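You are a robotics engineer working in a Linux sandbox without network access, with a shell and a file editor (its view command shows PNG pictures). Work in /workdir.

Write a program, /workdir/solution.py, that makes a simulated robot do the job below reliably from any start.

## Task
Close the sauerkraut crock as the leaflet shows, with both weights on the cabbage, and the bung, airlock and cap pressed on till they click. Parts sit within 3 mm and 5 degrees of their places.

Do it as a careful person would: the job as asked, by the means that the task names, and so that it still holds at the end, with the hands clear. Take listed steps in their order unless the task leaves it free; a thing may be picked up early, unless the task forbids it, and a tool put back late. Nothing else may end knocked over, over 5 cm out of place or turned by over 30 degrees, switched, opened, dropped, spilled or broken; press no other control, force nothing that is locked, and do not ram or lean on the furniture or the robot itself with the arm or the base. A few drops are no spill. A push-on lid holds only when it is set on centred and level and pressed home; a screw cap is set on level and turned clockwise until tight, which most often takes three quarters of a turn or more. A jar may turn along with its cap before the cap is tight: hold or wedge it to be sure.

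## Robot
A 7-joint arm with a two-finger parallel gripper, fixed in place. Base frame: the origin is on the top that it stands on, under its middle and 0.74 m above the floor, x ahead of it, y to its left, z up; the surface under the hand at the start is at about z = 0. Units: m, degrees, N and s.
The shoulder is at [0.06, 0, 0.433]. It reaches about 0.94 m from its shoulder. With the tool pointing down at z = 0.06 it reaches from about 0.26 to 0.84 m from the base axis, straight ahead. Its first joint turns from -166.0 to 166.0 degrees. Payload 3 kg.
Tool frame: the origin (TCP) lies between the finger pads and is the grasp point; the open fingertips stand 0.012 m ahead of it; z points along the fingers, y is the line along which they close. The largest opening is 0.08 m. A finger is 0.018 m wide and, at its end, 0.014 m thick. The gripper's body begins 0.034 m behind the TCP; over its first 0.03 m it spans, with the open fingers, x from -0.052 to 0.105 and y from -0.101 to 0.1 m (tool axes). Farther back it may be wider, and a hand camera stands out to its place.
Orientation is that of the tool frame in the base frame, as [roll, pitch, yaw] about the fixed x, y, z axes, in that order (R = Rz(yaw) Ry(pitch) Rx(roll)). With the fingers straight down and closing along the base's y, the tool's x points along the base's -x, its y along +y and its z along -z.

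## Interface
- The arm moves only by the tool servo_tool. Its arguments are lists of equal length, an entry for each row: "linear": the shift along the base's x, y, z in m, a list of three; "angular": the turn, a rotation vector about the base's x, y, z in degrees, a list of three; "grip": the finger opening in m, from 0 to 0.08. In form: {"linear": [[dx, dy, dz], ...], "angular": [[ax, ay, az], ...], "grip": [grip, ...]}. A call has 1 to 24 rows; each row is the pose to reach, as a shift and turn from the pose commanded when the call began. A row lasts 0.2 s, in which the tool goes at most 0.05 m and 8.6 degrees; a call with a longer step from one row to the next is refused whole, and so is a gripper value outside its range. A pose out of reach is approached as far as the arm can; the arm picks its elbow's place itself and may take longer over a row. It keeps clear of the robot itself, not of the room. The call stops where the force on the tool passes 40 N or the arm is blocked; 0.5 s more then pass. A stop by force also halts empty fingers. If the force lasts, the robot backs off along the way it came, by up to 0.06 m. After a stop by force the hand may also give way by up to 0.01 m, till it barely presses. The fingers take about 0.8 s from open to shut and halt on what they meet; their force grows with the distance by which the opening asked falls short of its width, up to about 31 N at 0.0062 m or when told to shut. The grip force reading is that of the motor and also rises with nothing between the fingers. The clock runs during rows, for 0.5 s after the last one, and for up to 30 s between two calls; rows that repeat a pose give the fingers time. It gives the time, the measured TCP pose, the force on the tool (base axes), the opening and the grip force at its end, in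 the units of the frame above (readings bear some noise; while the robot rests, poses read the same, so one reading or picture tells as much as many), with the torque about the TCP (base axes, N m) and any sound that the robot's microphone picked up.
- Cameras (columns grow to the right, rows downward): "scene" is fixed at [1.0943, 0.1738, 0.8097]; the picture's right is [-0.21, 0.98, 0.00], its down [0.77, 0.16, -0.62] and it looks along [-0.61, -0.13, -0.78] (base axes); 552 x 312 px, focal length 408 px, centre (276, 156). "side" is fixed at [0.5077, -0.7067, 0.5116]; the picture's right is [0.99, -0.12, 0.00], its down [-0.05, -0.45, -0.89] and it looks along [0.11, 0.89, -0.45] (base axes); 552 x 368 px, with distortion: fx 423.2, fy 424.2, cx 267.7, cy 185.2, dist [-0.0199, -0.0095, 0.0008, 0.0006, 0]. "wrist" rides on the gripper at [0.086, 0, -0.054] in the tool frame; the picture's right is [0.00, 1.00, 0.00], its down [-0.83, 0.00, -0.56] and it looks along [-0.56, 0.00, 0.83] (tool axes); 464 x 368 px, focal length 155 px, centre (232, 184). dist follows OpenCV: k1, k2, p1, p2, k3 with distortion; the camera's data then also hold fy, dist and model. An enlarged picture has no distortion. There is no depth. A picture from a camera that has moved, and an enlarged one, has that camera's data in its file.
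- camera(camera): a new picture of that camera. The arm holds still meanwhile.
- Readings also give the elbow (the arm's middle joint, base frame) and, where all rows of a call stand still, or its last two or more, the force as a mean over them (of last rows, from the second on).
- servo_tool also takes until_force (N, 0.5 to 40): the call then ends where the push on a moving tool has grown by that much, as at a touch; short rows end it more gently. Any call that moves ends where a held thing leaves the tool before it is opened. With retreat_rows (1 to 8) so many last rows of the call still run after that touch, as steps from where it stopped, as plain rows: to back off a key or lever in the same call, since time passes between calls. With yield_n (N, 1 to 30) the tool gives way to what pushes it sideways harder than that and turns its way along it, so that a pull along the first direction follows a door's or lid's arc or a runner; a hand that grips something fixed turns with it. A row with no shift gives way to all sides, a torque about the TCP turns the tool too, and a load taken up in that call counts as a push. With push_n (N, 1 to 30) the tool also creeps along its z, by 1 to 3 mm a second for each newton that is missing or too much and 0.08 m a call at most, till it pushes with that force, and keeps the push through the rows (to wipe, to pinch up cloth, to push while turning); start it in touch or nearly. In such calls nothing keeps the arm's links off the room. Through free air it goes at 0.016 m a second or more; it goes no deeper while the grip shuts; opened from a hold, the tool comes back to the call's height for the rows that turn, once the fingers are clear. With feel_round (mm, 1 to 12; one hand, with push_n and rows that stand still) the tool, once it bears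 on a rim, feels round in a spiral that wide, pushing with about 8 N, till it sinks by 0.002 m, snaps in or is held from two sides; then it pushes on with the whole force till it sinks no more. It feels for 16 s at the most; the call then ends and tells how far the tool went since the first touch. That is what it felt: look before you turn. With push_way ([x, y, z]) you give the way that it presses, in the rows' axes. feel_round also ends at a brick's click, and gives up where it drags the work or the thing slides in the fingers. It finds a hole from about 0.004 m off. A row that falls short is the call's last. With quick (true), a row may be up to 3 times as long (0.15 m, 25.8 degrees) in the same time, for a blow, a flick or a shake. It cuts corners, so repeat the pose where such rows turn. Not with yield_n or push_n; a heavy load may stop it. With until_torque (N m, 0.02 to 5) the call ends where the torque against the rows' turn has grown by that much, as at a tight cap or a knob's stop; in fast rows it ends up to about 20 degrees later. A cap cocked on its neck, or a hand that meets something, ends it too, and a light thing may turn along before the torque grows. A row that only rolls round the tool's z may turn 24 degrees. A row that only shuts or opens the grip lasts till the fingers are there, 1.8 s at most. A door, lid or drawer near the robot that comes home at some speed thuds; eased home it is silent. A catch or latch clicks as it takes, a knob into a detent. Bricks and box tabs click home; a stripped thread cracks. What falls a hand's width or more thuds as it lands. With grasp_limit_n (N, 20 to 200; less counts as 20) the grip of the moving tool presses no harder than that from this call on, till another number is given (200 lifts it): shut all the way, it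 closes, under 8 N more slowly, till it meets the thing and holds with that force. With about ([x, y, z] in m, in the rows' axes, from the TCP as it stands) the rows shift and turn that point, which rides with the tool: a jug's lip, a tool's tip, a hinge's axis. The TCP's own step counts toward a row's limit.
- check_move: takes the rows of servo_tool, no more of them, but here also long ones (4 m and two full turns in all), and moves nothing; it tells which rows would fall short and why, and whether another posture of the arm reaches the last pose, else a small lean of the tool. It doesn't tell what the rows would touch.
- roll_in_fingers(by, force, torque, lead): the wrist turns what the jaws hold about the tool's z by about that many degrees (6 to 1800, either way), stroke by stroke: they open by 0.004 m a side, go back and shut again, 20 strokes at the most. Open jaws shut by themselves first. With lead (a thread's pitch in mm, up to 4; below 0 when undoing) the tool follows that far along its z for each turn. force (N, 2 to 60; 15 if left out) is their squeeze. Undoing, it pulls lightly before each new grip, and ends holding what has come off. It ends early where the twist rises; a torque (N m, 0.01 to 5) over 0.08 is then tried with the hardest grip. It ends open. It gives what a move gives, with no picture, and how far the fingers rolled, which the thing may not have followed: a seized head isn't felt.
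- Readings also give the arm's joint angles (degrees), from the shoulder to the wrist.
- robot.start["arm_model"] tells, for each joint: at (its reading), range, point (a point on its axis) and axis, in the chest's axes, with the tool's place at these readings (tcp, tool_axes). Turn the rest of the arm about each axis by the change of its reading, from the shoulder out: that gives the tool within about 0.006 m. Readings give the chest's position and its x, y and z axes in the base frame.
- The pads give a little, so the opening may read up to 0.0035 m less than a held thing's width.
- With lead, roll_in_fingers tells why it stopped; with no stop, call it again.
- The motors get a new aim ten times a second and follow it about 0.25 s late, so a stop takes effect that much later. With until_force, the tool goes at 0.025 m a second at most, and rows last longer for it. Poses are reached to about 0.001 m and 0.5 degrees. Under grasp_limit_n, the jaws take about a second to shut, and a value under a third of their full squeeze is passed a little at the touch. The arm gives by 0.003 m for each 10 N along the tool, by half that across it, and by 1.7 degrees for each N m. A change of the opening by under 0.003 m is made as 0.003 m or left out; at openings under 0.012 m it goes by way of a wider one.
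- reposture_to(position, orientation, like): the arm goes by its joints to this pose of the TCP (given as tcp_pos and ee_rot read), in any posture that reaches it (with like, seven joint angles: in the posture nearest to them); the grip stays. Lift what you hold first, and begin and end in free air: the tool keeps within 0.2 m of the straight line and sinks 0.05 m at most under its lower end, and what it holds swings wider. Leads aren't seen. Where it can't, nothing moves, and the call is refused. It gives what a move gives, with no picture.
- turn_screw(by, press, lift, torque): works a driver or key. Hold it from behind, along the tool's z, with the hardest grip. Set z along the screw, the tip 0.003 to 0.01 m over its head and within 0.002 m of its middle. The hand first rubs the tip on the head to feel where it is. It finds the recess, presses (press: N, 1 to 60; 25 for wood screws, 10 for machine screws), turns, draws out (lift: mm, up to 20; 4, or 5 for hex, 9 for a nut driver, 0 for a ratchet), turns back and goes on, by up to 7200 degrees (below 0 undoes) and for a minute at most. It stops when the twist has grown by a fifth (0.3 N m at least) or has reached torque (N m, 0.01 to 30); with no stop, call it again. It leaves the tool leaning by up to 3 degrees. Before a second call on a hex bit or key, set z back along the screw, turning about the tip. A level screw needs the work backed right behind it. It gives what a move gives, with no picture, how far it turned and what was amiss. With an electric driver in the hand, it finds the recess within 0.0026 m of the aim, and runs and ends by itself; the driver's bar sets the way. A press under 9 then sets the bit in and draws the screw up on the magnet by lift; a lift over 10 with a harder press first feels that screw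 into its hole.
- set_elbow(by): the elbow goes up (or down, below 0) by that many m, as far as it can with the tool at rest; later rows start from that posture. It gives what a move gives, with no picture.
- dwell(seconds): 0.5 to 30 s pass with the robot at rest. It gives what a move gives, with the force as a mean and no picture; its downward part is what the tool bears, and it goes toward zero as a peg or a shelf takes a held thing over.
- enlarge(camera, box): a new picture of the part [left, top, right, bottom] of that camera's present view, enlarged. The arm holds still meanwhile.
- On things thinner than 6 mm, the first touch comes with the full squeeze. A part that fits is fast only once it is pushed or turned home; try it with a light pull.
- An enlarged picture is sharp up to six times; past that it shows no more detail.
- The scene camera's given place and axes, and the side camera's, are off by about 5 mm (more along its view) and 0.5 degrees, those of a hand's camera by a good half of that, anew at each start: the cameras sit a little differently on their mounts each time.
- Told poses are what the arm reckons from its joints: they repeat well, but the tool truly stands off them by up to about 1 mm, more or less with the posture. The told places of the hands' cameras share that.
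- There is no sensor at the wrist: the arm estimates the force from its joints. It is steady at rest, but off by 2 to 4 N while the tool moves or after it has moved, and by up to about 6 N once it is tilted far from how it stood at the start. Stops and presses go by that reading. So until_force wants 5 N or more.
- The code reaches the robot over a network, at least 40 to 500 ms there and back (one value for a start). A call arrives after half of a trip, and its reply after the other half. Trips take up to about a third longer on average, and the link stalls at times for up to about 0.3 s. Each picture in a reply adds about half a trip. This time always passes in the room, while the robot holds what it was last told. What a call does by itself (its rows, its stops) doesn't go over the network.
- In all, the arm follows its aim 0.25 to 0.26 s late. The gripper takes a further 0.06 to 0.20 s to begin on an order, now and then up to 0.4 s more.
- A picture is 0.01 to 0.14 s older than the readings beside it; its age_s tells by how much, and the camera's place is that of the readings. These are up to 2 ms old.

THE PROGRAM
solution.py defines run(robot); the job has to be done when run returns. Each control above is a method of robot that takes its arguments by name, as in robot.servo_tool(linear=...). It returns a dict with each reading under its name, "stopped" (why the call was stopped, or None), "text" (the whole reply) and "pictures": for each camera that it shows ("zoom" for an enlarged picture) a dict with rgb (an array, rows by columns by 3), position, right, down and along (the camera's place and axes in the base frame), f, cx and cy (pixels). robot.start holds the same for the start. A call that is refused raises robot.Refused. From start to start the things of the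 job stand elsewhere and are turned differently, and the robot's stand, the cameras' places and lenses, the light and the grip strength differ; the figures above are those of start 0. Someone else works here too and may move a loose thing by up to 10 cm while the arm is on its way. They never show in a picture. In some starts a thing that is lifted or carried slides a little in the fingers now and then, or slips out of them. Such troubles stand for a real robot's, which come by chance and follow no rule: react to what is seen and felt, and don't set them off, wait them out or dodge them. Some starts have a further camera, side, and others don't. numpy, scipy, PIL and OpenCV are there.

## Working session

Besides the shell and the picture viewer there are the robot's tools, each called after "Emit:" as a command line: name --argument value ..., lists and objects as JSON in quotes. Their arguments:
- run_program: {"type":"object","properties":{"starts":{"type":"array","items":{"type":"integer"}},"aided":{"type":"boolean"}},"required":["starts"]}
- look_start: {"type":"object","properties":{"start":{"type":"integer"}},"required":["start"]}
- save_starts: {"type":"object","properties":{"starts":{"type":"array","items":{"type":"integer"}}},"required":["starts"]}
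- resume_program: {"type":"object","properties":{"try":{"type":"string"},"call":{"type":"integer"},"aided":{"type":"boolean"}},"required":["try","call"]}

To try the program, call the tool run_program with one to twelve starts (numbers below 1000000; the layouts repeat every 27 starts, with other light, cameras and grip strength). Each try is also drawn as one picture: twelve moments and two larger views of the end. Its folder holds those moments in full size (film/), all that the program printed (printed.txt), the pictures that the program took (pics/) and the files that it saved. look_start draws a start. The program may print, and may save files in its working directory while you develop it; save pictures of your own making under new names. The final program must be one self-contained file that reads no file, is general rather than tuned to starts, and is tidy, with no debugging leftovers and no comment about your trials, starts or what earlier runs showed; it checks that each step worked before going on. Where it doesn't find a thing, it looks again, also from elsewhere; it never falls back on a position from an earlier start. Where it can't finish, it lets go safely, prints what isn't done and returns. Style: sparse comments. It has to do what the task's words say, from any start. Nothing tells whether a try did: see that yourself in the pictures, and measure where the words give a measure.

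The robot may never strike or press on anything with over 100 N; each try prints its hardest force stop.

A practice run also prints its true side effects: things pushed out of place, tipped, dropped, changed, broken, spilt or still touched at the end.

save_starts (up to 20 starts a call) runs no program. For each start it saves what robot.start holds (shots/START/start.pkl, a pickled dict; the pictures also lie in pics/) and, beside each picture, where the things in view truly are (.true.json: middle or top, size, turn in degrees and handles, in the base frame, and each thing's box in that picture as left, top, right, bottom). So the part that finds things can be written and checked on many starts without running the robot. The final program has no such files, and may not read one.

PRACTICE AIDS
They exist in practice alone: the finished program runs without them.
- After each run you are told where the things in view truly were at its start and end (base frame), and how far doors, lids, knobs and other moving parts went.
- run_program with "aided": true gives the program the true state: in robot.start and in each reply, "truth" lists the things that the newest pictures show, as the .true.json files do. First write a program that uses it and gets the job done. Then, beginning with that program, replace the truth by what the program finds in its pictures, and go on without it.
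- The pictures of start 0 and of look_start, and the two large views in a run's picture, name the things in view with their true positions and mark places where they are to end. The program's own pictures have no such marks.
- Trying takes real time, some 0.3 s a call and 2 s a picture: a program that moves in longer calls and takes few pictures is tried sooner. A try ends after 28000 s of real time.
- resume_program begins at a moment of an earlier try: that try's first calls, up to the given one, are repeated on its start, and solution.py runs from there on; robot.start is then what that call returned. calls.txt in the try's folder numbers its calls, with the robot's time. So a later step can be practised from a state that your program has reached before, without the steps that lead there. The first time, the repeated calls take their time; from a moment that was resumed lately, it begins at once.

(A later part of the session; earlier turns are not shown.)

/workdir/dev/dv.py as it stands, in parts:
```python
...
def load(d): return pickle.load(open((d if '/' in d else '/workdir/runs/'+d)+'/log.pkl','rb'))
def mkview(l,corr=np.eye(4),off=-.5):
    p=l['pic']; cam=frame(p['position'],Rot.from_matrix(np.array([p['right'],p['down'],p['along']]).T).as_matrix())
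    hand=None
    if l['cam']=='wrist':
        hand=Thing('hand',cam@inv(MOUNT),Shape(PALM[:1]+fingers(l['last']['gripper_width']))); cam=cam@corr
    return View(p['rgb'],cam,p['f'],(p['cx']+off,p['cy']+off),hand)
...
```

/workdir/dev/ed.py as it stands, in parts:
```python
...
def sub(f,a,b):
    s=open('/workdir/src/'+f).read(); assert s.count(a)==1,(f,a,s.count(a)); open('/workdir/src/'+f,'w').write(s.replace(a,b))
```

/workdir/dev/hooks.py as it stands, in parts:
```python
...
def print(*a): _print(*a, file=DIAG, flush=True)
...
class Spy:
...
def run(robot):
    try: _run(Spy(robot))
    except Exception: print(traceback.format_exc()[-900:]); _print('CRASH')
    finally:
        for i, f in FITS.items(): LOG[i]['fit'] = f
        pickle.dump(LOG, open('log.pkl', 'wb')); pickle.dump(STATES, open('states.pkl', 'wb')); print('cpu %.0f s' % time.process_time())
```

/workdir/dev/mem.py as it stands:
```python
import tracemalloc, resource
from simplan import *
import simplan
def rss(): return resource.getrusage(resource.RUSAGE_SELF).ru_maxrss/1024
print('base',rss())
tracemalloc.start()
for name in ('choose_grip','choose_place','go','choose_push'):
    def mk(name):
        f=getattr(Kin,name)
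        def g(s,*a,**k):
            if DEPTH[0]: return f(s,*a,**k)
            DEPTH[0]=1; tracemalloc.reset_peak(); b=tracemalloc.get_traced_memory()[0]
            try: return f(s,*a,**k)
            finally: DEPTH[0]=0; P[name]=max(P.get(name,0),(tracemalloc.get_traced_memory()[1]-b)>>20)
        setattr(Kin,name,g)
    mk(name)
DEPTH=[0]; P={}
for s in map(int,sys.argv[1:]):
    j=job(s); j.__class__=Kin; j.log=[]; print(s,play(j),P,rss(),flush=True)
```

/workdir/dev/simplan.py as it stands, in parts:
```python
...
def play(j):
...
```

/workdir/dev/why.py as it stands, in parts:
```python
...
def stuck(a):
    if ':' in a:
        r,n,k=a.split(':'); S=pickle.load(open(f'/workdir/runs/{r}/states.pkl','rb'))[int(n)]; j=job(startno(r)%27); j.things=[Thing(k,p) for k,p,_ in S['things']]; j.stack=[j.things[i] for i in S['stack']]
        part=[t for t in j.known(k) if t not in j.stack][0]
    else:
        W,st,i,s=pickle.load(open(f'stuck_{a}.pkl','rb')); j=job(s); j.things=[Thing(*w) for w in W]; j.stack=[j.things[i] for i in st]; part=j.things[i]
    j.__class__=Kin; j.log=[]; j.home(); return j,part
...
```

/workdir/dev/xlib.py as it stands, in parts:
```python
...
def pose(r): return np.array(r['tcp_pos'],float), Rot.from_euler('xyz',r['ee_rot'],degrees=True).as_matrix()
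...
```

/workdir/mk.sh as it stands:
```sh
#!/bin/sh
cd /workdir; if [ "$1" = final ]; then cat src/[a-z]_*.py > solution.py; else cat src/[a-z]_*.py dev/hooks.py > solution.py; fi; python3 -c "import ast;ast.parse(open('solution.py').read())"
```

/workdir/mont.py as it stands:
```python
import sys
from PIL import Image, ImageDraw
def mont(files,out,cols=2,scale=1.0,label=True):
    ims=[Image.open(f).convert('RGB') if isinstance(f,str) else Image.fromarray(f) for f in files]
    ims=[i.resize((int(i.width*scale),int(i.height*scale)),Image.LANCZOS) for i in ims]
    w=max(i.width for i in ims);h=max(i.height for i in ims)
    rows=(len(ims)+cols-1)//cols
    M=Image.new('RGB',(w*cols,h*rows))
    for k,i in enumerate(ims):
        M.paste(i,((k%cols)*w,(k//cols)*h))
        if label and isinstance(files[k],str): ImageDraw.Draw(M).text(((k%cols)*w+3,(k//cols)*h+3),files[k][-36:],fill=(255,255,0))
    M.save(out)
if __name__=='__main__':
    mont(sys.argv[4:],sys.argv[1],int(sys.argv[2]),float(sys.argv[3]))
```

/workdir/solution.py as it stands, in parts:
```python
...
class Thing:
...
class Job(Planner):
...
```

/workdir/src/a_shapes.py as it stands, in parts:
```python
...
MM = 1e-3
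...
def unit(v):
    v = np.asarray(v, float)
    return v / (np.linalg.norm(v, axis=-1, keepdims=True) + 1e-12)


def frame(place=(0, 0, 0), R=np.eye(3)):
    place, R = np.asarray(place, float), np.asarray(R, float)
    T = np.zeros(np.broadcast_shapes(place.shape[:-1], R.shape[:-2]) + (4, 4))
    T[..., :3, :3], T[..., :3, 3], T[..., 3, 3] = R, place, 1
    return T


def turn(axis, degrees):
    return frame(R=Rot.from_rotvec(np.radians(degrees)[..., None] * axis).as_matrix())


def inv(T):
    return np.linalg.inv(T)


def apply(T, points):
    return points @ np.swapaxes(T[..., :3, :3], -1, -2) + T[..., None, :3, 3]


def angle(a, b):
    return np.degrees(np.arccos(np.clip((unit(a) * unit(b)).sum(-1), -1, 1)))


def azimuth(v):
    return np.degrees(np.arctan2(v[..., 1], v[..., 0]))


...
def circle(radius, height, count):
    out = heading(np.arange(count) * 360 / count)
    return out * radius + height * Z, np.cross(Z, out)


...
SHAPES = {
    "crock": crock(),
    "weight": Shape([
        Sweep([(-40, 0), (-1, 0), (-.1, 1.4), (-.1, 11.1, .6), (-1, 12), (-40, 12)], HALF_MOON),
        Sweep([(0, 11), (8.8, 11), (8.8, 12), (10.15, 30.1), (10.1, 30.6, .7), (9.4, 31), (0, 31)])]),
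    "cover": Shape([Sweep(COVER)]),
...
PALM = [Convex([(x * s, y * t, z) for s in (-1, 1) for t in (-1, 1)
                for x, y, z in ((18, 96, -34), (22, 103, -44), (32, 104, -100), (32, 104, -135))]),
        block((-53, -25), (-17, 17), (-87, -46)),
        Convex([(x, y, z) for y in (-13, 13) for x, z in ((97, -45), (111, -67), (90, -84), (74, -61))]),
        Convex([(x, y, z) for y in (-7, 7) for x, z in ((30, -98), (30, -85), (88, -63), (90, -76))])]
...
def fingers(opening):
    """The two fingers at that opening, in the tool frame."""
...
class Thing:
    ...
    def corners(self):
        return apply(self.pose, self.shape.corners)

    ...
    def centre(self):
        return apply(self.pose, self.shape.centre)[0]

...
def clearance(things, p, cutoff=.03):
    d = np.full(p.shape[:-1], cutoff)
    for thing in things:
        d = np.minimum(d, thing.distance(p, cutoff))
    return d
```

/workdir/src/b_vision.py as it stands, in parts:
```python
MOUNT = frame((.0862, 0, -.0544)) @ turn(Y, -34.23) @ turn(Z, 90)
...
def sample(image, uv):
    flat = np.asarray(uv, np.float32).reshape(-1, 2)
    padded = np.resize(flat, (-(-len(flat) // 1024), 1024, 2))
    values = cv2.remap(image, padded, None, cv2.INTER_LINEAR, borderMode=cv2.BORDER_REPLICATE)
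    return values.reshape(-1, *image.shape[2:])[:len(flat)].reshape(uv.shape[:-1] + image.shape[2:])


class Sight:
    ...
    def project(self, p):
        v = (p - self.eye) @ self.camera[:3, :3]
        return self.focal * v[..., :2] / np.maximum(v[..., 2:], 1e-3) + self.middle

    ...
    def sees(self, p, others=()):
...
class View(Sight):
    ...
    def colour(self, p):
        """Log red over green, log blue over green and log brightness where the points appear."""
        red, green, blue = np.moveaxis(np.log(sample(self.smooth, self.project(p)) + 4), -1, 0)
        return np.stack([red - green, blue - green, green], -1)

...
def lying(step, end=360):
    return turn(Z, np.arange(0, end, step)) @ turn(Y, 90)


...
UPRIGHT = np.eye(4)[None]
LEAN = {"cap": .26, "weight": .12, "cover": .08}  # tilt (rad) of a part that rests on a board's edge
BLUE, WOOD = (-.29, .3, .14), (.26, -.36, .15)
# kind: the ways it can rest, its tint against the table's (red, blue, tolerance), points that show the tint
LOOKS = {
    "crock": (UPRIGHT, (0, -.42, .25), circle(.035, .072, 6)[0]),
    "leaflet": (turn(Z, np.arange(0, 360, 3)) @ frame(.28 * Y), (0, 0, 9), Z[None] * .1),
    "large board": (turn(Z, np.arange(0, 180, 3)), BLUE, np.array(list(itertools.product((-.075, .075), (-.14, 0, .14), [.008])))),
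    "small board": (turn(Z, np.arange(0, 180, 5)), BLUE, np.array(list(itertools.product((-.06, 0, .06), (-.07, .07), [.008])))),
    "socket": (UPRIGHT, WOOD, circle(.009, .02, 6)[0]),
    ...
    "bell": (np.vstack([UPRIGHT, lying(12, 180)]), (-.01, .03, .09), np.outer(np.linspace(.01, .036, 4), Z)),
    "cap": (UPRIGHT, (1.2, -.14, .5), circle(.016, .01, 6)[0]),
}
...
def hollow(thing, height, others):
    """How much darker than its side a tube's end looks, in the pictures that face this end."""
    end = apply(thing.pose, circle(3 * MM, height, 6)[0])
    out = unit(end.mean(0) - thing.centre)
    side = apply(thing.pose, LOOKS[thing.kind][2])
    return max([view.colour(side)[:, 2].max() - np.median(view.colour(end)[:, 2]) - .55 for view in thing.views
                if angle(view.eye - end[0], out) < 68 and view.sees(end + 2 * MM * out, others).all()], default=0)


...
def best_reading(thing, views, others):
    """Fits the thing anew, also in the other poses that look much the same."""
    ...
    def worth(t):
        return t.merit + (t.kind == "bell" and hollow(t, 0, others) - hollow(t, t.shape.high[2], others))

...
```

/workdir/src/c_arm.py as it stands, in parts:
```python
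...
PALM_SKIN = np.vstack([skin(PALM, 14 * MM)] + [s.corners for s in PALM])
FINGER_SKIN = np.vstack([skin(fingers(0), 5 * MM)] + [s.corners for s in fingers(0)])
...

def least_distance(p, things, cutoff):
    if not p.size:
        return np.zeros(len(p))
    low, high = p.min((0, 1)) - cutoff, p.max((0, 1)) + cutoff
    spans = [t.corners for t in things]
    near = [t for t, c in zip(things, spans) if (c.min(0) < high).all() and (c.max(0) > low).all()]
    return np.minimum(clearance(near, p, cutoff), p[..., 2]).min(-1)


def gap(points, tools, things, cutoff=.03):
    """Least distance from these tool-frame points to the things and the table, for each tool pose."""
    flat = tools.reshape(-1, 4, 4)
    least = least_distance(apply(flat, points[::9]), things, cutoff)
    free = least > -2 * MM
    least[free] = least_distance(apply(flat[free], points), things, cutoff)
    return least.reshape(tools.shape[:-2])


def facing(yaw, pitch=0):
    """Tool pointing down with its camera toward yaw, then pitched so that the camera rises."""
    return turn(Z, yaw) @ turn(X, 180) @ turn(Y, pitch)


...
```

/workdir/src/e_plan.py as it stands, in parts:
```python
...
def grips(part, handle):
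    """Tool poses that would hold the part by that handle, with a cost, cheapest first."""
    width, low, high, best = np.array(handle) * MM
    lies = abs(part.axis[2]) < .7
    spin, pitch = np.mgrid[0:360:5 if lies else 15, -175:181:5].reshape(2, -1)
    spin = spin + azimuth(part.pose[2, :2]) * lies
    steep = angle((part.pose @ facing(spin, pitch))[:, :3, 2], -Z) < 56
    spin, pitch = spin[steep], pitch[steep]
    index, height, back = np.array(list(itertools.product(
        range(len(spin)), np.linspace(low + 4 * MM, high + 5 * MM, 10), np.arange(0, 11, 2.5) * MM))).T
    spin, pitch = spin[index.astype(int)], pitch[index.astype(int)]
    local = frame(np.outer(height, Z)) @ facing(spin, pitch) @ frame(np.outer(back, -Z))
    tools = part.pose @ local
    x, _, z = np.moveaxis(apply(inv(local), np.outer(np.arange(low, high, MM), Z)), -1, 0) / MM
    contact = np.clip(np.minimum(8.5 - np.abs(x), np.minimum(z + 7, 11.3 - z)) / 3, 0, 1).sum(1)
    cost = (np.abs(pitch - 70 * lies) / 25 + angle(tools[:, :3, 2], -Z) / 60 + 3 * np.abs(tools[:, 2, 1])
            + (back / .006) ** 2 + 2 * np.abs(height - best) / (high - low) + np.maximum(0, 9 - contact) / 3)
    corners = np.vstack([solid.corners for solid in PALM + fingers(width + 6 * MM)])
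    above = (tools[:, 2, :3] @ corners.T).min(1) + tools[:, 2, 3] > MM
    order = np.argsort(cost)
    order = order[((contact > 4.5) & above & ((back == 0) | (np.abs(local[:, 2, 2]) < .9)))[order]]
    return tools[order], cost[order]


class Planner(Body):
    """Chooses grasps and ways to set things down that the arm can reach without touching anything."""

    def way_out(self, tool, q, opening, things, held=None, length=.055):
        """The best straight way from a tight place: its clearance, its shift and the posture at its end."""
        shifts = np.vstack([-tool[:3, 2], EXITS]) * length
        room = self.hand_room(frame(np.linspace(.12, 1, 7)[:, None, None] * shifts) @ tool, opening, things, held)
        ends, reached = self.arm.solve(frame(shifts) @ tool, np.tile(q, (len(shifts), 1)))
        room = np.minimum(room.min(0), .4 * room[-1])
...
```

View /workdir/pics/m.png

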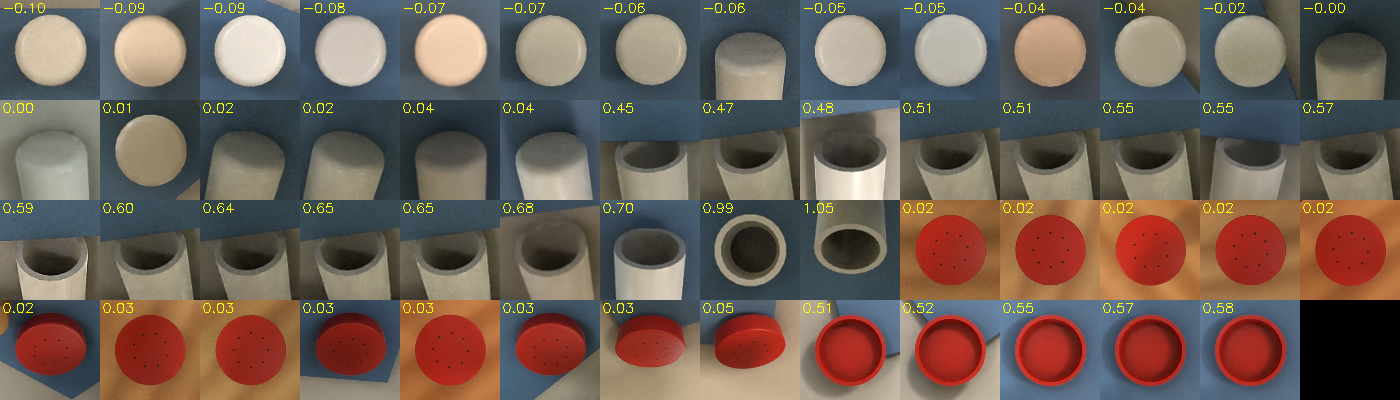

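```bash
cd /workdir/dev && export OMP_NUM_THREADS=1 && cat ed.py && cat > e1.py <<'E'
from ed import *
sub(B,'''    """How much darker than its side a tube's end looks, in the pictures that face this end."""
    end = apply(thing.pose, circle(3 * MM, height, 6)[0])
    out = unit(end.mean(0) - thing.centre)
    side = apply(thing.pose, LOOKS[thing.kind][2])
    return max([view.colour(side)[:, 2].max() - np.median(view.colour(end)[:, 2]) - .55 for view in thing.views
                if angle(view.eye - end[0], out) < 68 and view.sees(end + 2 * MM * out, others).all()], default=0)
''','''    """Above 0 if this end of a cup shows a rim that is lighter than its inside, below 0 if it shows none."""
    rim, inside = (apply(thing.pose, circle(radius * MM, height, 24)[0]) for radius in RIMS[thing.kind])
    out, contrasts = unit(rim.mean(0) - thing.centre), []
    for view in thing.views:
        if angle(view.eye - rim.mean(0), out) < 68 and view.sees(inside + 2 * MM * out, others).mean() > .8:
            light, dark = (np.log(sample(view.lab, view.project(p))[:, 0] + 5) for p in (rim, inside))
            contrasts.append(np.sort(light - dark)[6:-2].mean() - .22)
    return max(contrasts, default=0)
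''')
sub(B,'''(t.kind == "bell" and hollow''','''(t.kind in RIMS and hollow''')
sub(B,'''BLUE, WOOD =''','''RIMS = {"bell": (10.6, 7.5), "cap": (21.5, 18)}  # radii (mm) on a cup's rim and just inside it
BLUE, WOOD =''')
sub(B,'''"cap": (UPRIGHT, (1.2, -.14, .5), circle(.016, .01, 6)[0]),''','''"cap": (np.vstack([UPRIGHT, lying(20, 180)]), (1.2, -.14, .5), circle(.016, .01, 6)[0]),''')
sub(C,'''def least_distance(p, things, cutoff):
    if not p.size:
        return np.zeros(len(p))
    low, high = p.min((0, 1)) - cutoff, p.max((0, 1)) + cutoff
    spans = [t.corners for t in things]
    near = [t for t, c in zip(things, spans) if (c.min(0) < high).all() and (c.max(0) > low).all()]
    return np.minimum(clearance(near, p, cutoff), p[..., 2]).min(-1)
''','''def least_distance(points, tools, things, cutoff):
    boxes, least = [(t.corners.min(0) - cutoff, t.corners.max(0) + cutoff) for t in things], np.zeros(len(tools))
    chunk = 40000 // len(points)
    for first in range(0, len(tools), chunk):
        p = apply(tools[first:first + chunk], points)
        low, high = p.min((0, 1)), p.max((0, 1))
        near = [t for t, box in zip(things, boxes) if (box[0] < high).all() and (box[1] > low).all()]
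        least[first:first + chunk] = np.minimum(clearance(near, p, cutoff), p[..., 2]).min(-1)
    return least
''')
sub(C,'''    least = least_distance(apply(flat, points[::9]), things, cutoff)
    free = least > -2 * MM
    least[free] = least_distance(apply(flat[free], points), things, cutoff)
''','''    least = least_distance(points[::9], flat, things, cutoff)
    free = least > -2 * MM
    least[free] = least_distance(points, flat[free], things, cutoff)
''')
E
python3 e1.py; time python3 mem.py 9 13; python3 - <<'E'
from dv import *
print(len(PALM_SKIN),len(FINGER_SKIN),{k:len(s.corners) for k,s in SHAPES.items()})
E
```

```text
A,B,C,D,E,F='a_shapes.py','b_vision.py','c_arm.py','d_robot.py','e_plan.py','f_job.py'
def sub(f,a,b):
    s=open('/workdir/src/'+f).read(); assert s.count(a)==1,(f,a,s.count(a)); open('/workdir/src/'+f,'w').write(s.replace(a,b))
base 106.27734375
9 True {'choose_grip': 121, 'go': 3, 'choose_place': 6} 242.09765625
13 True {'choose_grip': 121, 'go': 3, 'choose_place': 6} 257.09765625
496 324 {'crock': 348, 'weight': 210, 'cover': 408, 'bung': 144, 'bung in cover': 552, 'airlock': 336, 'bell': 192, 'cap': 192, 'socket': 192, 'large board': 8, 'small board': 8, 'leaflet': 8, 'stand': 24, 'unseen': 8}
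real	1m0.605s
user	0m59.962s
sys	0m0.624s
```

```bash
cd /workdir/dev && export OMP_NUM_THREADS=1 && cat > e1.py <<'E'
from ed import *
s=open('/workdir/src/'+E).read(); a=s.index('    index, height, back = np.array'); b=s.index('class Planner')
sub(E,s[a:b],'''    pitch, turned = pitch[steep], facing(spin[steep], pitch[steep])
    corners = np.vstack([solid.corners for solid in PALM + fingers(width + 6 * MM)])
    all_tools, costs = [], []
    for height, back in itertools.product(np.linspace(low + 4 * MM, high + 5 * MM, 10), np.arange(0, 11, 2.5) * MM):
        local = frame(height * Z) @ turned @ frame(-back * Z)
        tools = part.pose @ local
        x, _, z = np.moveaxis(apply(inv(local), np.outer(np.arange(low, high, MM), Z)), -1, 0) / MM
        contact = np.clip(np.minimum(8.5 - np.abs(x), np.minimum(z + 7, 11.3 - z)) / 3, 0, 1).sum(1)
        cost = (np.abs(pitch - 70 * lies) / 25 + angle(tools[:, :3, 2], -Z) / 60 + 3 * np.abs(tools[:, 2, 1])
                + (back / .006) ** 2 + 2 * abs(height - best) / (high - low) + np.maximum(0, 9 - contact) / 3)
        above = (tools[:, 2, :3] @ corners.T).min(1) + tools[:, 2, 3] > MM
        usable = (contact > 4.5) & above & ((back == 0) | (np.abs(local[:, 2, 2]) < .9))
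        all_tools.append(tools[usable])
        costs.append(cost[usable])
    order = np.argsort(np.concatenate(costs))
    return np.vstack(all_tools)[order], np.concatenate(costs)[order]


''')
sub(E,'''    spin, pitch = spin[steep], pitch[steep]
''','')
E
python3 e1.py; time python3 mem.py 9 13; cat > t9.py <<'E'
from why import *
for a in sys.argv[1:]:
    j,part=stuck(a); m=frame(part.shape.centre); part.pose=part.pose@m@turn(X,180)@inv(m); t0=time.time(); print(a,play(j),' '.join(j.log),'%.0fs'%(time.time()-t0),flush=True)
E
python3 t9.py 014_start13:10:cap 014_start13:11:cap
```

```text
base 106.3828125
9 True {'choose_grip': 16, 'go': 3, 'choose_place': 6} 125.15234375
13 True {'choose_grip': 16, 'go': 3, 'choose_place': 6} 125.15234375
014_start13:10:cap True pick cap 50 stage pick cap 20 | 8s
014_start13:11:cap True pick cap 30 stage pick cap 20 | 5s
real	0m56.838s
user	0m56.658s
sys	0m0.168s
```

```bash
cd /workdir/dev && export OMP_NUM_THREADS=1 && cat > mkresume.py <<'E'
import sys,pickle,base64,os,re
r,n=sys.argv[1],int(sys.argv[2]); S=pickle.load(open(f'/workdir/runs/{r}/states.pkl','rb'))[n]
st=pickle.load(open('/workdir/shots/%d/start.pkl'%int(re.findall(r'start(\d+)',r)[0]),'rb')); st={k:v for k,v in st.items() if k not in('pictures','truth')}
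os.system('/workdir/mk.sh')
open('/workdir/solution.py','a').write('''
import base64
S0, ST0 = pickle.loads(base64.b64decode(%r))
def survey(j):
    j.things = [Thing(k, p) for k, p, _ in S0['things']]
    for t, s in zip(j.things, S0['things']): t.clicked = s[2]
    j.stack = [j.things[i] for i in S0['stack']]; j.lens, j.table = S0['lens'], S0['table']
Job.survey = survey
_si = Spy.__init__
def si(s, r):
    _si(s, r); s.start = {**ST0, **r.start, 'arm_model': ST0['arm_model']}
Spy.__init__ = si
'''%base64.b64encode(pickle.dumps((S,st))))
print(S['n'])
E
sed -i "s/print('cpu %.0f s' % time.process_time())/print('cpu %.0f s, %d MB' % (time.process_time(), __import__('resource').getrusage(0).ru_maxrss >> 10))/" hooks.py; ls ../shots; python3 mkresume.py 014_start13 10; sed -n 478,483p ../runs/014_start13/calls.txt
```

```text
0
1
10
11
12
13
14
15
16
17
18
19
2
3
4
5
6
7
8
9
482
478 838.8 s reposture_to
479 839.1 s enlarge
480 842.8 s reposture_to
481 845.6 s reposture_to
482 845.9 s enlarge
483 854.0 s servo_tool
```

Emit:
resume_program --try "014_start13" --call 481 --aided true

```text
start 13: the program ran to its end; ended at 989 s after 86 calls; force stops 0; side effects: none; picture: runs/015_start13/film.png
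truly, at the start (base frame, m): sauerkraut crock middle [0.254, 0.453, 0.058], turned 175.0 degrees; half moon weight middle [0.416, 0.171, 0.024], turned 12.0 degrees; half moon weight middle [0.409, 0.3, 0.024], turned 93.0 degrees; wooden crock cover middle [0.263, 0.247, 0.025], turned 93.0 degrees; airlock bell middle [0.345, 0.752, 0.011], turned 170.0 degrees; rubber bung middle [0.325, 0.616, 0.022], turned -1.0 degrees; clear airlock middle [0.27, 0.666, 0.027], turned 61.0 degrees; airlock dust cap middle [0.416, 0.697, 0.014], turned 22.0 degrees; crock lid board middle [0.331, 0.25, 0.004], turned 93.0 degrees
truly, at the end (base frame, m): sauerkraut crock middle [0.254, 0.453, 0.058], turned 175.0 degrees; half moon weight middle [0.285, 0.451, 0.088], turned -5.0 degrees; half moon weight middle [0.222, 0.455, 0.088], turned 175.0 degrees; wooden crock cover middle [0.252, 0.453, 0.125], turned 86.0 degrees; airlock bell middle [0.253, 0.454, 0.193], turned 96.0 degrees; rubber bung middle [0.252, 0.453, 0.137], turned -3.0 degrees; clear airlock middle [0.252, 0.453, 0.177], turned 58.0 degrees; airlock dust cap middle [0.252, 0.453, 0.219], turned -23.0 degrees
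```

```bash
cd /workdir && cut -c1-170 runs/015_start13/diag.txt
```

```text
  #5 p2 inspect: True cap c[401.5 572.3  13.3] az133 tilt180.0 m0.77 err[-0.5  0.3 -0.7] tilt180 [5s]
  #5 p2 misfit: [ 191.1 -206.5  180.     0. ] [0s]
  #5 p2 choose_grip: cap lean 50 roll 0 beta -130 s 1 off 4 open 60 room 3.9 (state 0) [6s]
  #15 p4 measure_held: o[ 2.3 -0.   2.1] axis[-49.6   0.2  40.4] m0.63  err[ 0.6 -0.1 -0.3] tilt180 [0s]
  #15 p4 pick: width 44.7 [1s]
  #19 p5 measure_held: o[ 2.3 -0.   2.1] axis[-49.3   0.4  40.7] m0.61  err[-0.5  0.   1.1] tilt90 [0s]
     slide dev [ 0.4 -0.3 -0.4] rot [ 0.1 -0.   0.4] F [ 2.4 -0.1 -3. ]
     slide dev [ 0.8 -0.5 -0.3] rot [ 0.1 -0.  -0.1] F [1.6 0.5 0.3]
     slide dev [-0.8  0.2 -0.1] rot [ 0.1 -0.  -0.1] F [ 1.5 -0.6  0. ]
     #23 servo_tool z=34.5 F=[ 1.4 -0.8 -0.5] stopped in row 7: the force on the tool changed by as much as was asked; the commanded pose now lies on the ro []
     slide dev [0.1 0.2 3. ] rot [-0.3  0.2 -0.1] F [ 1.4 -0.8 -0.5]
  #25 p5 lower: let go at [0.1 0.2 0. ] from seat [0s]
  #32 p7 inspect: True cap c[420.7 290.9  30.9] az168 tilt91.4 m0.82 err[ 0.7 -0.1 -0.1] tilt90 [6s]
  #32 p7 misfit: [ 234.4 -188.8   91.4    0. ] [0s]
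  #32 p7 choose_grip: cap lean 21 roll -0 beta 70 s 9 off 0 open 60 room 7.0 (state 1) [3s]
  #41 p9 measure_held: o[-9.7 -0.   2.9] axis[ 71.1  -0.3 -18.9] m0.89  err[ 0.9 -0.5  0.5] tilt94 [0s]
  #41 p9 pick: width 44.9 [1s]
  #46 p9 vantage: [46.2 38.3  0. ] [0s]
  #48 p10 sight: [0.2 0.2 0.1] m0.66 00 err[0.1 0.7 1.3] tilt0 [1s]
  #49 p11 measure_held: o[-9.6 -0.   3. ] axis[ 70.7  -0.1 -19.3] m0.89  err[ 0.4 -0.2 -0.6] tilt2 [0s]
  #51 p12 measure_held: o[-9.7 -0.   3. ] axis[ 70.8   0.  -19.2] m0.90  err[-0.3  0.8 -0.8] tilt2 [0s]
     slide dev [ 0.1  0.4 -0.5] rot [-0.1 -0.1  0. ] F [ 1.5 -0.8 -1.7]
     slide dev [-0.3 -0.4  0.7] rot [-0.1 -0.1  0. ] F [ 0.2 -3.  -0.1]
     slide dev [ 0.2  0.6 -0.8] rot [-0.1 -0.1  0. ] F [ 1.1 -0.6 -2.7]
     slide dev [ 0.1 -0.2  2.1] rot [0.1 0.5 0. ] F [ 1.  -1.1  2.8]
  #57 p12 lower: let go at [ 0.1 -0.2  0. ] from seat [0s]
  #63 p14 inspect: True cap c[251.9 454.  220. ] az-5 tilt0.0 m0.91 err[-0.1  1.   0. ] tilt0 [4s]
     correct airlock True [-0.4 -0.3 -0.2] m0.44
  #63 p14 misfit: [0.7 0.4 0.  0. ] [0s]
     correct cap True [ 0.4  0.1 -0.1] m0.87
     #77 servo_tool z=236.8 F=[-0.5 -4.6 16.8]  ['heard: snap']
  #78 p15 press: True [0s]
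  #84 p17 inspect: True cap c[251.9 453.7 218.9] az-5 tilt0.0 m0.90 err[-0.1  0.7 -0.1] tilt0 [4s]
     correct airlock True [ 0.1 -0.1  0.1] m0.45
  #84 p17 misfit: [ 0.4 -0.8  0.   0. ] [0s]
The crock is closed.
cpu 34 s, 192 MB
```

View /workdir/runs/015_start13/film.png

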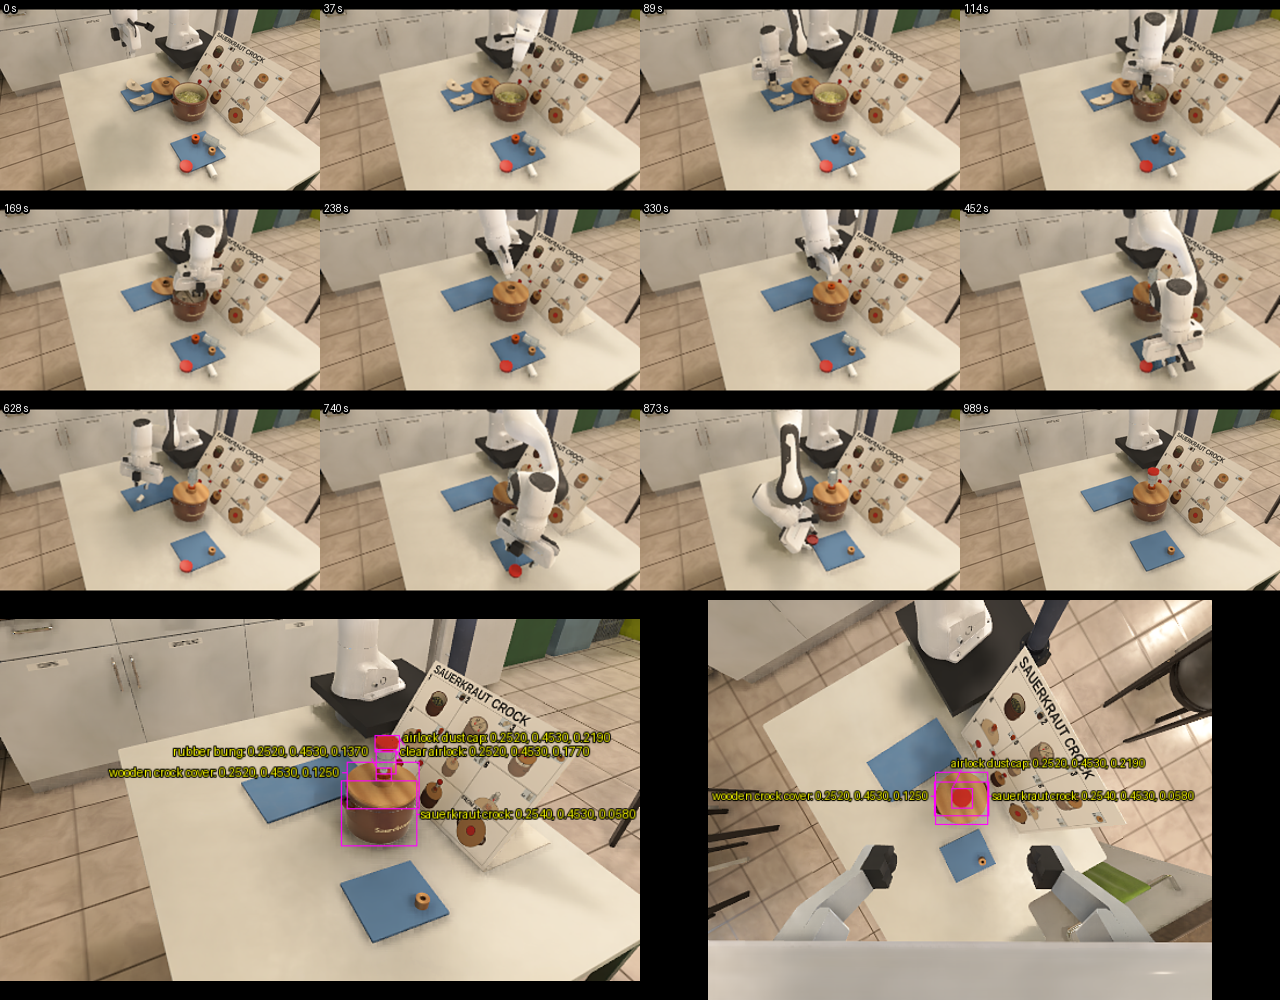

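```bash
cd /workdir/dev && export OMP_NUM_THREADS=1 && python3 - <<'E'
from dv import *
L=load('014_start13')
print([(l['n'],len(l['truth']) if l['truth'] is not None else None) for l in L[140:]])
D=pickle.load(open('ends.pkl','rb'))
bad=0
for r,i,ls in D:
    k,pose,m=ls[1]['fit']
    if k!='bell' and not (k=='cap' and 'start13' in r): continue
    views=[mkview(l,inv(MOUNT)@l['lens']@MOUNT) for l in ls]; t=Thing(k,pose)
    if t.centre[2]>.1: continue
    s=best_reading(t,views,[]); tr=[x for x in ls[1]['truth'] or [] if k in x['name']]
    print(r.split('/')[-2],i,k,'tilt %.0f az %.0f m%.2f'%(angle(s.axis,Z),azimuth(s.axis),s.merit),'h0 %.2f h1 %.2f'%(hollow(s,0,[]),hollow(s,s.shape.high[2],[])),[(x['tilt'],x['yaw']) for x in tr])
E
sed -n '598,606p' ../runs/014_start13/calls.txt
```

```text
[(558, 11), (559, 11), (567, 10), (570, 11), (571, 11), (579, 10), (582, 11), (583, 11), (591, 10), (595, 12), (605, 0), (608, 0), (611, 0), (617, 12), (621, 11), (622, 11), (630, 10), (633, 11), (634, 11), (642, 10), (645, 11), (646, 11), (654, 10), (657, 12), (667, 12), (670, 12), (673, 12), (679, 12), (683, 11), (684, 11), (692, 12)]
009_start6 68 bell tilt 0 az 85 m0.81 h0 0.00 h1 -0.29 [(0, 57.0)]
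010_start0 66 bell tilt 92 az -47 m0.70 h0 0.32 h1 0.00 [(90, 43.0)]
010_start2 61 bell tilt 0 az 99 m0.80 h0 0.00 h1 -0.26 [(0, -175.0)]
010_start6 59 bell tilt 0 az 76 m0.81 h0 0.00 h1 -0.29 [(0, 57.0)]
012_start1 45 bell tilt 0 az -64 m0.82 h0 0.00 h1 -0.31 [(0, 85.0)]
012_start10 59 bell tilt 0 az 113 m0.76 h0 0.00 h1 -0.24 [(0, -41.0)]
012_start11 62 bell tilt 92 az 4 m0.70 h0 0.37 h1 0.00 [(90, 94.0)]
012_start4 68 bell tilt 0 az 92 m0.77 h0 0.00 h1 -0.30 [(0, -46.0)]
013_start1 65 bell tilt 0 az 131 m0.77 h0 0.00 h1 -0.27 [(0, 85.0)]
013_start15 71 bell tilt 90 az -94 m0.66 h0 0.49 h1 0.00 [(90, -4.0)]
013_start15 75 bell tilt 90 az -94 m0.64 h0 0.50 h1 0.00 [(90, -3.0)]
013_start15 77 bell tilt 90 az -92 m0.65 h0 0.34 h1 0.00 [(90, -2.0)]
013_start15 80 bell tilt 90 az -93 m0.65 h0 0.47 h1 0.00 [(90, -2.0)]
013_start15 83 bell tilt 90 az -93 m0.65 h0 0.39 h1 0.00 [(90, -2.0)]
013_start15 86 bell tilt 90 az -92 m0.65 h0 0.30 h1 0.00 [(90, -2.0)]
013_start15 89 bell tilt 90 az -92 m0.64 h0 0.40 h1 0.00 [(90, -2.0)]
013_start15 92 bell tilt 91 az -93 m0.66 h0 0.33 h1 0.00 [(90, -2.0)]
013_start15 99 bell tilt 90 az 169 m0.80 h0 0.00 h1 -0.22 [(90, -101.0)]
013_start3 72 bell tilt 90 az 125 m0.80 h0 0.00 h1 -0.21 [(90, 35.0)]
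013_start5 63 bell tilt 0 az -4 m0.79 h0 0.00 h1 -0.21 [(0, -105.0)]
013_start7 69 bell tilt 92 az -92 m0.64 h0 0.48 h1 0.00 [(90, -2.0)]
013_start7 75 bell tilt 90 az -138 m0.82 h0 0.00 h1 -0.18 [(90, -48.0)]
013_start8 63 bell tilt 3 az 41 m0.78 h0 0.00 h1 -0.29 [(0, 90.0)]
014_start12 65 bell tilt 0 az 96 m0.72 h0 0.00 h1 -0.31 [(0, -11.0)]
014_start13 67 bell tilt 90 az 80 m0.71 h0 0.30 h1 0.00 [(90, 170.0)]
014_start13 72 bell tilt 90 az -91 m0.82 h0 0.00 h1 -0.19 [(90, -1.0)]
014_start13 92 bell tilt 92 az 39 m0.80 h0 0.48 h1 0.00 [(90, 129.0)]
014_start13 101 cap tilt 0 az 122 m0.91 h0 0.00 h1 -0.22 [(0, 22.0)]
014_start13 108 cap tilt 13 az 86 m0.86 h0 0.00 h1 -0.22 [(13, -40.0)]
014_start13 112 cap tilt 13 az 85 m0.86 h0 0.00 h1 -0.23 [(13, -40.0)]
014_start13 119 cap tilt 180 az 140 m0.75 h0 0.31 h1 0.00 [(180, 21.0)]
014_start13 123 cap tilt 180 az 20 m0.77 h0 0.31 h1 0.00 [(180, 21.0)]
014_start13 137 cap tilt 180 az -137 m0.78 h0 0.36 h1 0.00 [(180, 110.0)]
014_start13 151 cap tilt 180 az -148 m0.76 h0 0.37 h1 0.00 []
014_start13 165 cap tilt 180 az -133 m0.77 h0 0.35 h1 0.00 [(180, 103.0)]
014_start15 66 bell tilt 90 az -94 m0.65 h0 0.50 h1 0.00 [(90, -4.0)]
014_start15 71 bell tilt 90 az -141 m0.84 h0 0.00 h1 -0.22 [(90, -50.0)]
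014_start15 89 bell tilt 180 az 152 m0.66 h0 0.80 h1 0.00 [(180, 73.0)]
014_start15 93 bell tilt 180 az -99 m0.66 h0 0.84 h1 0.00 [(180, 73.0)]
014_start15 98 bell tilt 90 az 168 m0.80 h0 0.00 h1 -0.20 [(90, -102.0)]
014_start16 63 bell tilt 92 az -98 m0.72 h0 0.59 h1 0.00 [(90, -8.0)]
014_start16 68 bell tilt 90 az 159 m0.85 h0 0.00 h1 -0.29 [(90, -111.0)]
014_start17 78 bell tilt 0 az -26 m0.72 h0 0.00 h1 -0.27 [(0, 45.0)]
014_start18 63 bell tilt 0 az 124 m0.79 h0 0.00 h1 -0.26 [(0, -124.0)]
014_start19 68 bell tilt 0 az 170 m0.75 h0 0.00 h1 -0.32 [(0, -85.0)]
598 1024.7 s servo_tool
599 1026.5 s servo_tool
600 1027.9 s servo_tool
601 1030.1 s servo_tool
602 1031.5 s servo_tool
603 1033.4 s reposture_to
604 1035.0 s reposture_to
605 1035.3 s enlarge
606 1037.8 s reposture_to
```

```bash
cd /workdir/dev && export OMP_NUM_THREADS=1 && cat > offs.py <<'E'
from dv import *
for r in sorted(sum((glob.glob('/workdir/runs/%s*/log.pkl'%a) for a in sys.argv[1:]),[])):
    L=pickle.load(open(r,'rb')); T={}
    for l in L:
        for k in {t['name'] for t in l['truth'] or []}:
            x=[t for t in l['truth'] if t['name']==k]
            if 'weight' not in k or len(x)==2: T[k]=x
    c=np.array(T['sauerkraut crock'][0]['centre']); y=T['sauerkraut crock'][0]['yaw']; out=[]
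    for k in ('half moon weight','wooden crock cover','rubber bung','clear airlock','airlock bell','airlock dust cap'):
        for t in T.get(k,[]):
            d=(np.array(t['centre'])-c)[:2]*1000
            if 'weight' in k:
                d=d@turn(Z,y)[:2,:2]; d[0]=abs(d[0])-31.6; out.append('w %.1f,%.1f y%+d'%(*d,(t['yaw']-y+90)%180-90))
            else: out.append('%s %d,%d%s'%(k.split()[-1][:4],*np.round(d),' t%d'%t['tilt'] if t['tilt'] else ''))
    print(r.split('/')[-2],' | '.join(out))
E
python3 offs.py 013 014; grep -h -B1 -A0 "misfit" ../runs/014*/diag.txt | grep -A1 "correct crock" | grep misfit | awk '{print $4,$5,$6,$7,$8}' | head -40
```

```text
013_start1 w 0.6,-0.1 y-1 | w 0.6,0.1 y+0 | cove -2,-1 | bung -2,-1 | airl -2,-1 | bell -1,-2 | cap -2,-1
013_start15 w -0.6,0.5 y+0 | w 0.4,-0.6 y-1 | cove 0,0 | bung 0,0 | airl 0,0 | bell 2,0 | cap 63,230
013_start3 w 0.6,-1.2 y-1 | w 0.0,0.4 y+0 | cove -1,0 | bung -1,0 | airl -1,0 | bell -1,0 | cap -1,0
013_start5 w 0.5,1.5 y+0 | w -0.3,-0.4 y+1 | cove -1,0 | bung -1,0 | airl -1,0 | bell 0,-1 | cap -1,0
013_start7 w 0.4,-0.4 y+0 | w 0.4,-0.6 y+0 | cove 1,-1 | bung 1,-1 | airl 1,-1 | bell 3,0 | cap 1,-1
013_start8 w 1.4,-0.6 y+0 | w -0.0,-1.1 y+0 | cove -1,-1 | bung -1,-1 | airl -1,-1 | bell -2,-3 | cap -1,-1
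014_start12 w 0.6,0.4 y-1 | w -0.3,1.3 y+0 | cove 1,0 | bung 1,0 | airl 1,0 | bell 2,-1 | cap 1,0
014_start13 w -0.5,-0.7 y+0 | w 0.5,0.8 y+0 | cove -2,0 | bung -2,0 | airl -2,0 | bell -1,1 | cap 166,-165 t180
014_start15 w 0.4,-0.0 y+0 | w 1.4,0.0 y+0 | cove 0,1 | bung 0,1 | airl 0,1 | bell 0,2 | cap 0,1
014_start16 w 0.5,-0.3 y+0 | w 0.4,-0.7 y+0 | cove 1,-1 | bung 1,-1 | airl 1,-1 | bell -1,-2 | cap 1,-1
014_start17 w -0.6,2.1 y+0 | w 0.6,-0.5 y+0 | cove -1,-1 | bung -1,-1 | airl -1,-1 | bell 0,-2 | cap -1,-1
014_start18 w 0.6,-0.1 y+0 | w 0.6,0.1 y+0 | cove 0,0 | bung 0,0 | airl 0,0 | bell 0,0 | cap 0,0
014_start19 w 1.4,0.0 y+0 | w -0.6,0.0 y+0 | cove 1,0 | bung 1,0 | airl 1,0 | bell 2,0 | cap 1,0
[ 0.9 -0.1 0. 0.1]
[ 0.2 -0.2 0. 0.2]
[ 1. -1.1 0.2 0.
[ 0.2 -0.4 0.1 0.5]
[ 0.1 -0.4 0. 0.1]
[ 0.1 -0.9 0.1 0.
[ 0.9 -0.6 0.1 0.8]
[ 0.2 -0.4 0.1 0.2]
[ 0.2 -1.3 0.1 0.
[ 1. -0.8 0. 0.1]
[ 0.7 -0.6 0.1 0.
[ 0.9 -1.3 0.1 0.
[ 0.7 -0.6 0. 0.1]
[ 0.3 -0.6 0. 0.1]
[ 0.9 -1.6 0.2 0.
[ 0.3 -1.1 0. 0.3]
[ 1.9 -0.5 0.1 0.1]
[ 1.9 -0.4 0.1 0.2]
[ 0.3 -0.2 0.1 0.2]
[ 0.6 -0.7 0.2 0.
[ 0.4 -0.7 0.1 0.2]
[ 0.2 -0.4 0.1 0.5]
[ 0.6 -1.2 0.1 0.
[0.7 0.1 1. 0.3] [1s]
[ 1. -0.7 0. 0.1]
[ 0.5 -0.7 0.1 0.
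[ 0.3 -0.3 0. 0.
[ 0.5 -0.9 0. 0.3]
[ 0.8 -1.4 0.1 0.
```

```bash
cd /workdir && for r in 013_start1 014_start13 013_start8; do echo $r; awk '/choose_grip: cover/{f=1} f{print} /choose_grip: bung/{if(f)exit}' runs/$r/diag.txt | cut -c1-150 | head -22; done
```

```text
013_start1
  #107 p34 choose_grip: cover lean 0 roll 0 beta -0 s 32 off 0 open 58 room 5.0 (state 2) [1s]
  #117 p36 measure_held: o[-0.  -0.2 32.3] axis[ -0.5   0.1 -89.5] m0.84  err[1.  0.2 0.5] tilt0 [1s]
  #117 p36 pick: width 43.6 [1s]
  #120 p36 vantage: [22.3  8.9  0. ] [0s]
  #122 p37 sight: [-0.2  0.1  0. ] m0.84 78 err[-0.8 -0.6 -0.4] tilt0 [1s]
  #123 p38 measure_held: o[ 0.  -0.2 32.3] axis[ -0.5   0.  -89.5] m0.84  err[ 0.1 -0.4  0.4] tilt0 [1s]
  #125 p39 measure_held: o[-0.  -0.1 32.3] axis[ -0.5   0.  -89.5] m0.84  err[-0.4 -0.5  0.4] tilt0 [1s]
     slide dev [0.8 0.4 0.1] rot [ 0.1 -0.  -0.2] F [ 1.2 -0.3 -0.5]
     slide dev [-0.6 -0.7  0.6] rot [ 0.1 -0.  -0.2] F [-1.1  0.9  0.2]
     slide dev [-0.3  0.3 -0.7] rot [ 0.  -0.1  0.4] F [-1.2 -0.1 -0.7]
     #129 servo_tool z=140.3 F=[-1.  -0.7  4.1] stopped in row 12: the force on the tool changed by as much as was asked; the commanded pose now lies 
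     slide dev [-0.1  0.1  2.4] rot [-0.   0.  -0.2] F [-1.  -0.7  4.1]
  #131 p39 lower: let go at [-0.1  0.1  0. ] from seat [0s]
  #136 p41 inspect: True cover c[319.7 457.2 124. ] az-9 tilt0.1 m0.83 err[-0.3  0.2 -1. ] tilt0 [8s]
     correct crock True [-0.1  0.1  0.5] m0.71
  #136 p41 misfit: [ 0.4 -1.2  0.1  0. ] [1s]
  #143 p43 inspect: True bung c[355.2 614.1  22.7] az-0 tilt0.0 m0.88 err[0.2 0.1 0.7] tilt0 [2s]
  #143 p43 misfit: [ 160.8 -114.2    0.     0. ] [0s]
  #143 p43 choose_grip: bung lean 0 roll -0 beta -0 s 27 off 0 open 44 room 5.6 (state 3) [1s]
014_start13
  #102 p32 choose_grip: cover lean 0 roll 0 beta 0 s 32 off 0 open 58 room 5.0 (state 2) [1s]
  #112 p34 measure_held: o[ 0.7  0.1 31.7] axis[ -0.4  -0.1 -89.6] m0.85  err[-0.4 -0.2  0.3] tilt0 [0s]
  #112 p34 pick: width 42.6 [1s]
  #115 p34 vantage: [11.8  2.2  0. ] [0s]
  #117 p35 sight: [-0.3  0.   0. ] m0.73 78 err[-0.7 -0.   0. ] tilt0 [0s]
  #118 p36 measure_held: o[ 0.4  0.1 31.7] axis[ -0.5  -0.1 -89.5] m0.84  err[0.1 0.3 0.3] tilt0 [0s]
  #120 p37 measure_held: o[ 0.4  0.  31.8] axis[ -0.5  -0.  -89.5] m0.85  err[-0.4 -0.2 -0.3] tilt0 [0s]
     slide dev [0.6 0.1 0. ] rot [ 0.3 -0.2  0.1] F [ 3.8 -0.1 -3.7]
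     slide dev [-0.1  0.4 -0.2] rot [ 0.1 -0.1  0. ] F [ 2.2  2.1 -2.6]
     slide dev [-0.2  0.4 -0. ] rot [ 0.1 -0.1  0. ] F [ 2.2  1.9 -2.7]
     slide dev [-0.2 -0.3  2.3] rot [0.  0.1 0.1] F [ 1.3 -0.4  2.7]
  #126 p37 lower: let go at [-0.2 -0.3  0. ] from seat [0s]
  #133 p39 inspect: True cover c[253.  453.  124.1] az-5 tilt0.1 m0.83 err[-0.   0.  -0.9] tilt0 [7s]
     correct crock True [-0.2  0.1 -0.2] m0.58
  #133 p39 misfit: [ 0.1 -0.9  0.1  0. ] [1s]
  #140 p41 inspect: True bung c[325.  615.9  22.6] az-0 tilt0.0 m0.87 err[-0.  -0.1  0.6] tilt0 [2s]
  #140 p41 misfit: [ 178.1 -114.4    0.     0. ] [0s]
  #140 p41 choose_grip: bung lean 0 roll -0 beta 0 s 27 off 0 open 44 room 5.4 (state 3) [1s]
013_start8
  #101 p32 choose_grip: cover lean 0 roll -0 beta -0 s 32 off 0 open 58 room 5.0 (state 2) [1s]
  #111 p34 measure_held: o[-1.  -0.3 32.5] axis[ -0.1   0.3 -89.7] m0.82  err[-0.1 -0.7  0.5] tilt0 [1s]
  #111 p34 pick: width 42.4 [1s]
  #114 p34 vantage: [-5.2 23.4  0. ] [0s]
  #116 p35 sight: [ 0.1 -0.2  0. ] m0.91 73 err[ 0.3 -0.4 -0.2] tilt0 [1s]
  #117 p36 measure_held: o[-1.1 -0.2 32.6] axis[ -0.2   0.2 -89.7] m0.81  err[-0.2 -0.3  0.2] tilt0 [1s]
  #119 p37 measure_held: o[-1.1 -0.2 32.5] axis[ -0.3   0.2 -89.6] m0.82  err[ 0.3 -0.2  0.2] tilt0 [1s]
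     slide dev [ 0.4  0.4 -0.3] rot [ 0.3 -0.  -0. ] F [-0.8  0.6  0.4]
     slide dev [ 0.  -0.1  0.1] rot [-0.1  0.2 -0. ] F [-0.6  1.1 -0.3]
     slide dev [0.  0.  0.1] rot [-0.1  0.2 -0. ] F [-0.6  1.1 -0.4]
     slide dev [0.1 0.5 2. ] rot [-0.1 -0.1 -0. ] F [-0.2  0.9  2.7]
  #125 p37 lower: let go at [0.1 0.5 0. ] from seat [0s]
  #130 p39 inspect: True cover c[366.5 453.5 123.8] az28 tilt0.1 m0.81 err[-0.5 -0.5 -1.2] tilt0 [7s]
     correct crock True [-0.3 -0.1 -0.2] m0.69
  #130 p39 misfit: [ 0.5 -0.9  0.1  0. ] [1s]
  #138 p41 inspect: True bung c[371.  599.4  22.6] az-0 tilt0.0 m0.85 err[ 0.  -0.6  0.6] tilt0 [3s]
  #138 p41 misfit: [ 146.  -114.1    0.     0. ] [0s]
  #138 p41 choose_grip: bung lean 0 roll 0 beta -0 s 27 off 0 open 44 room 6.6 (state 3) [2s]
```

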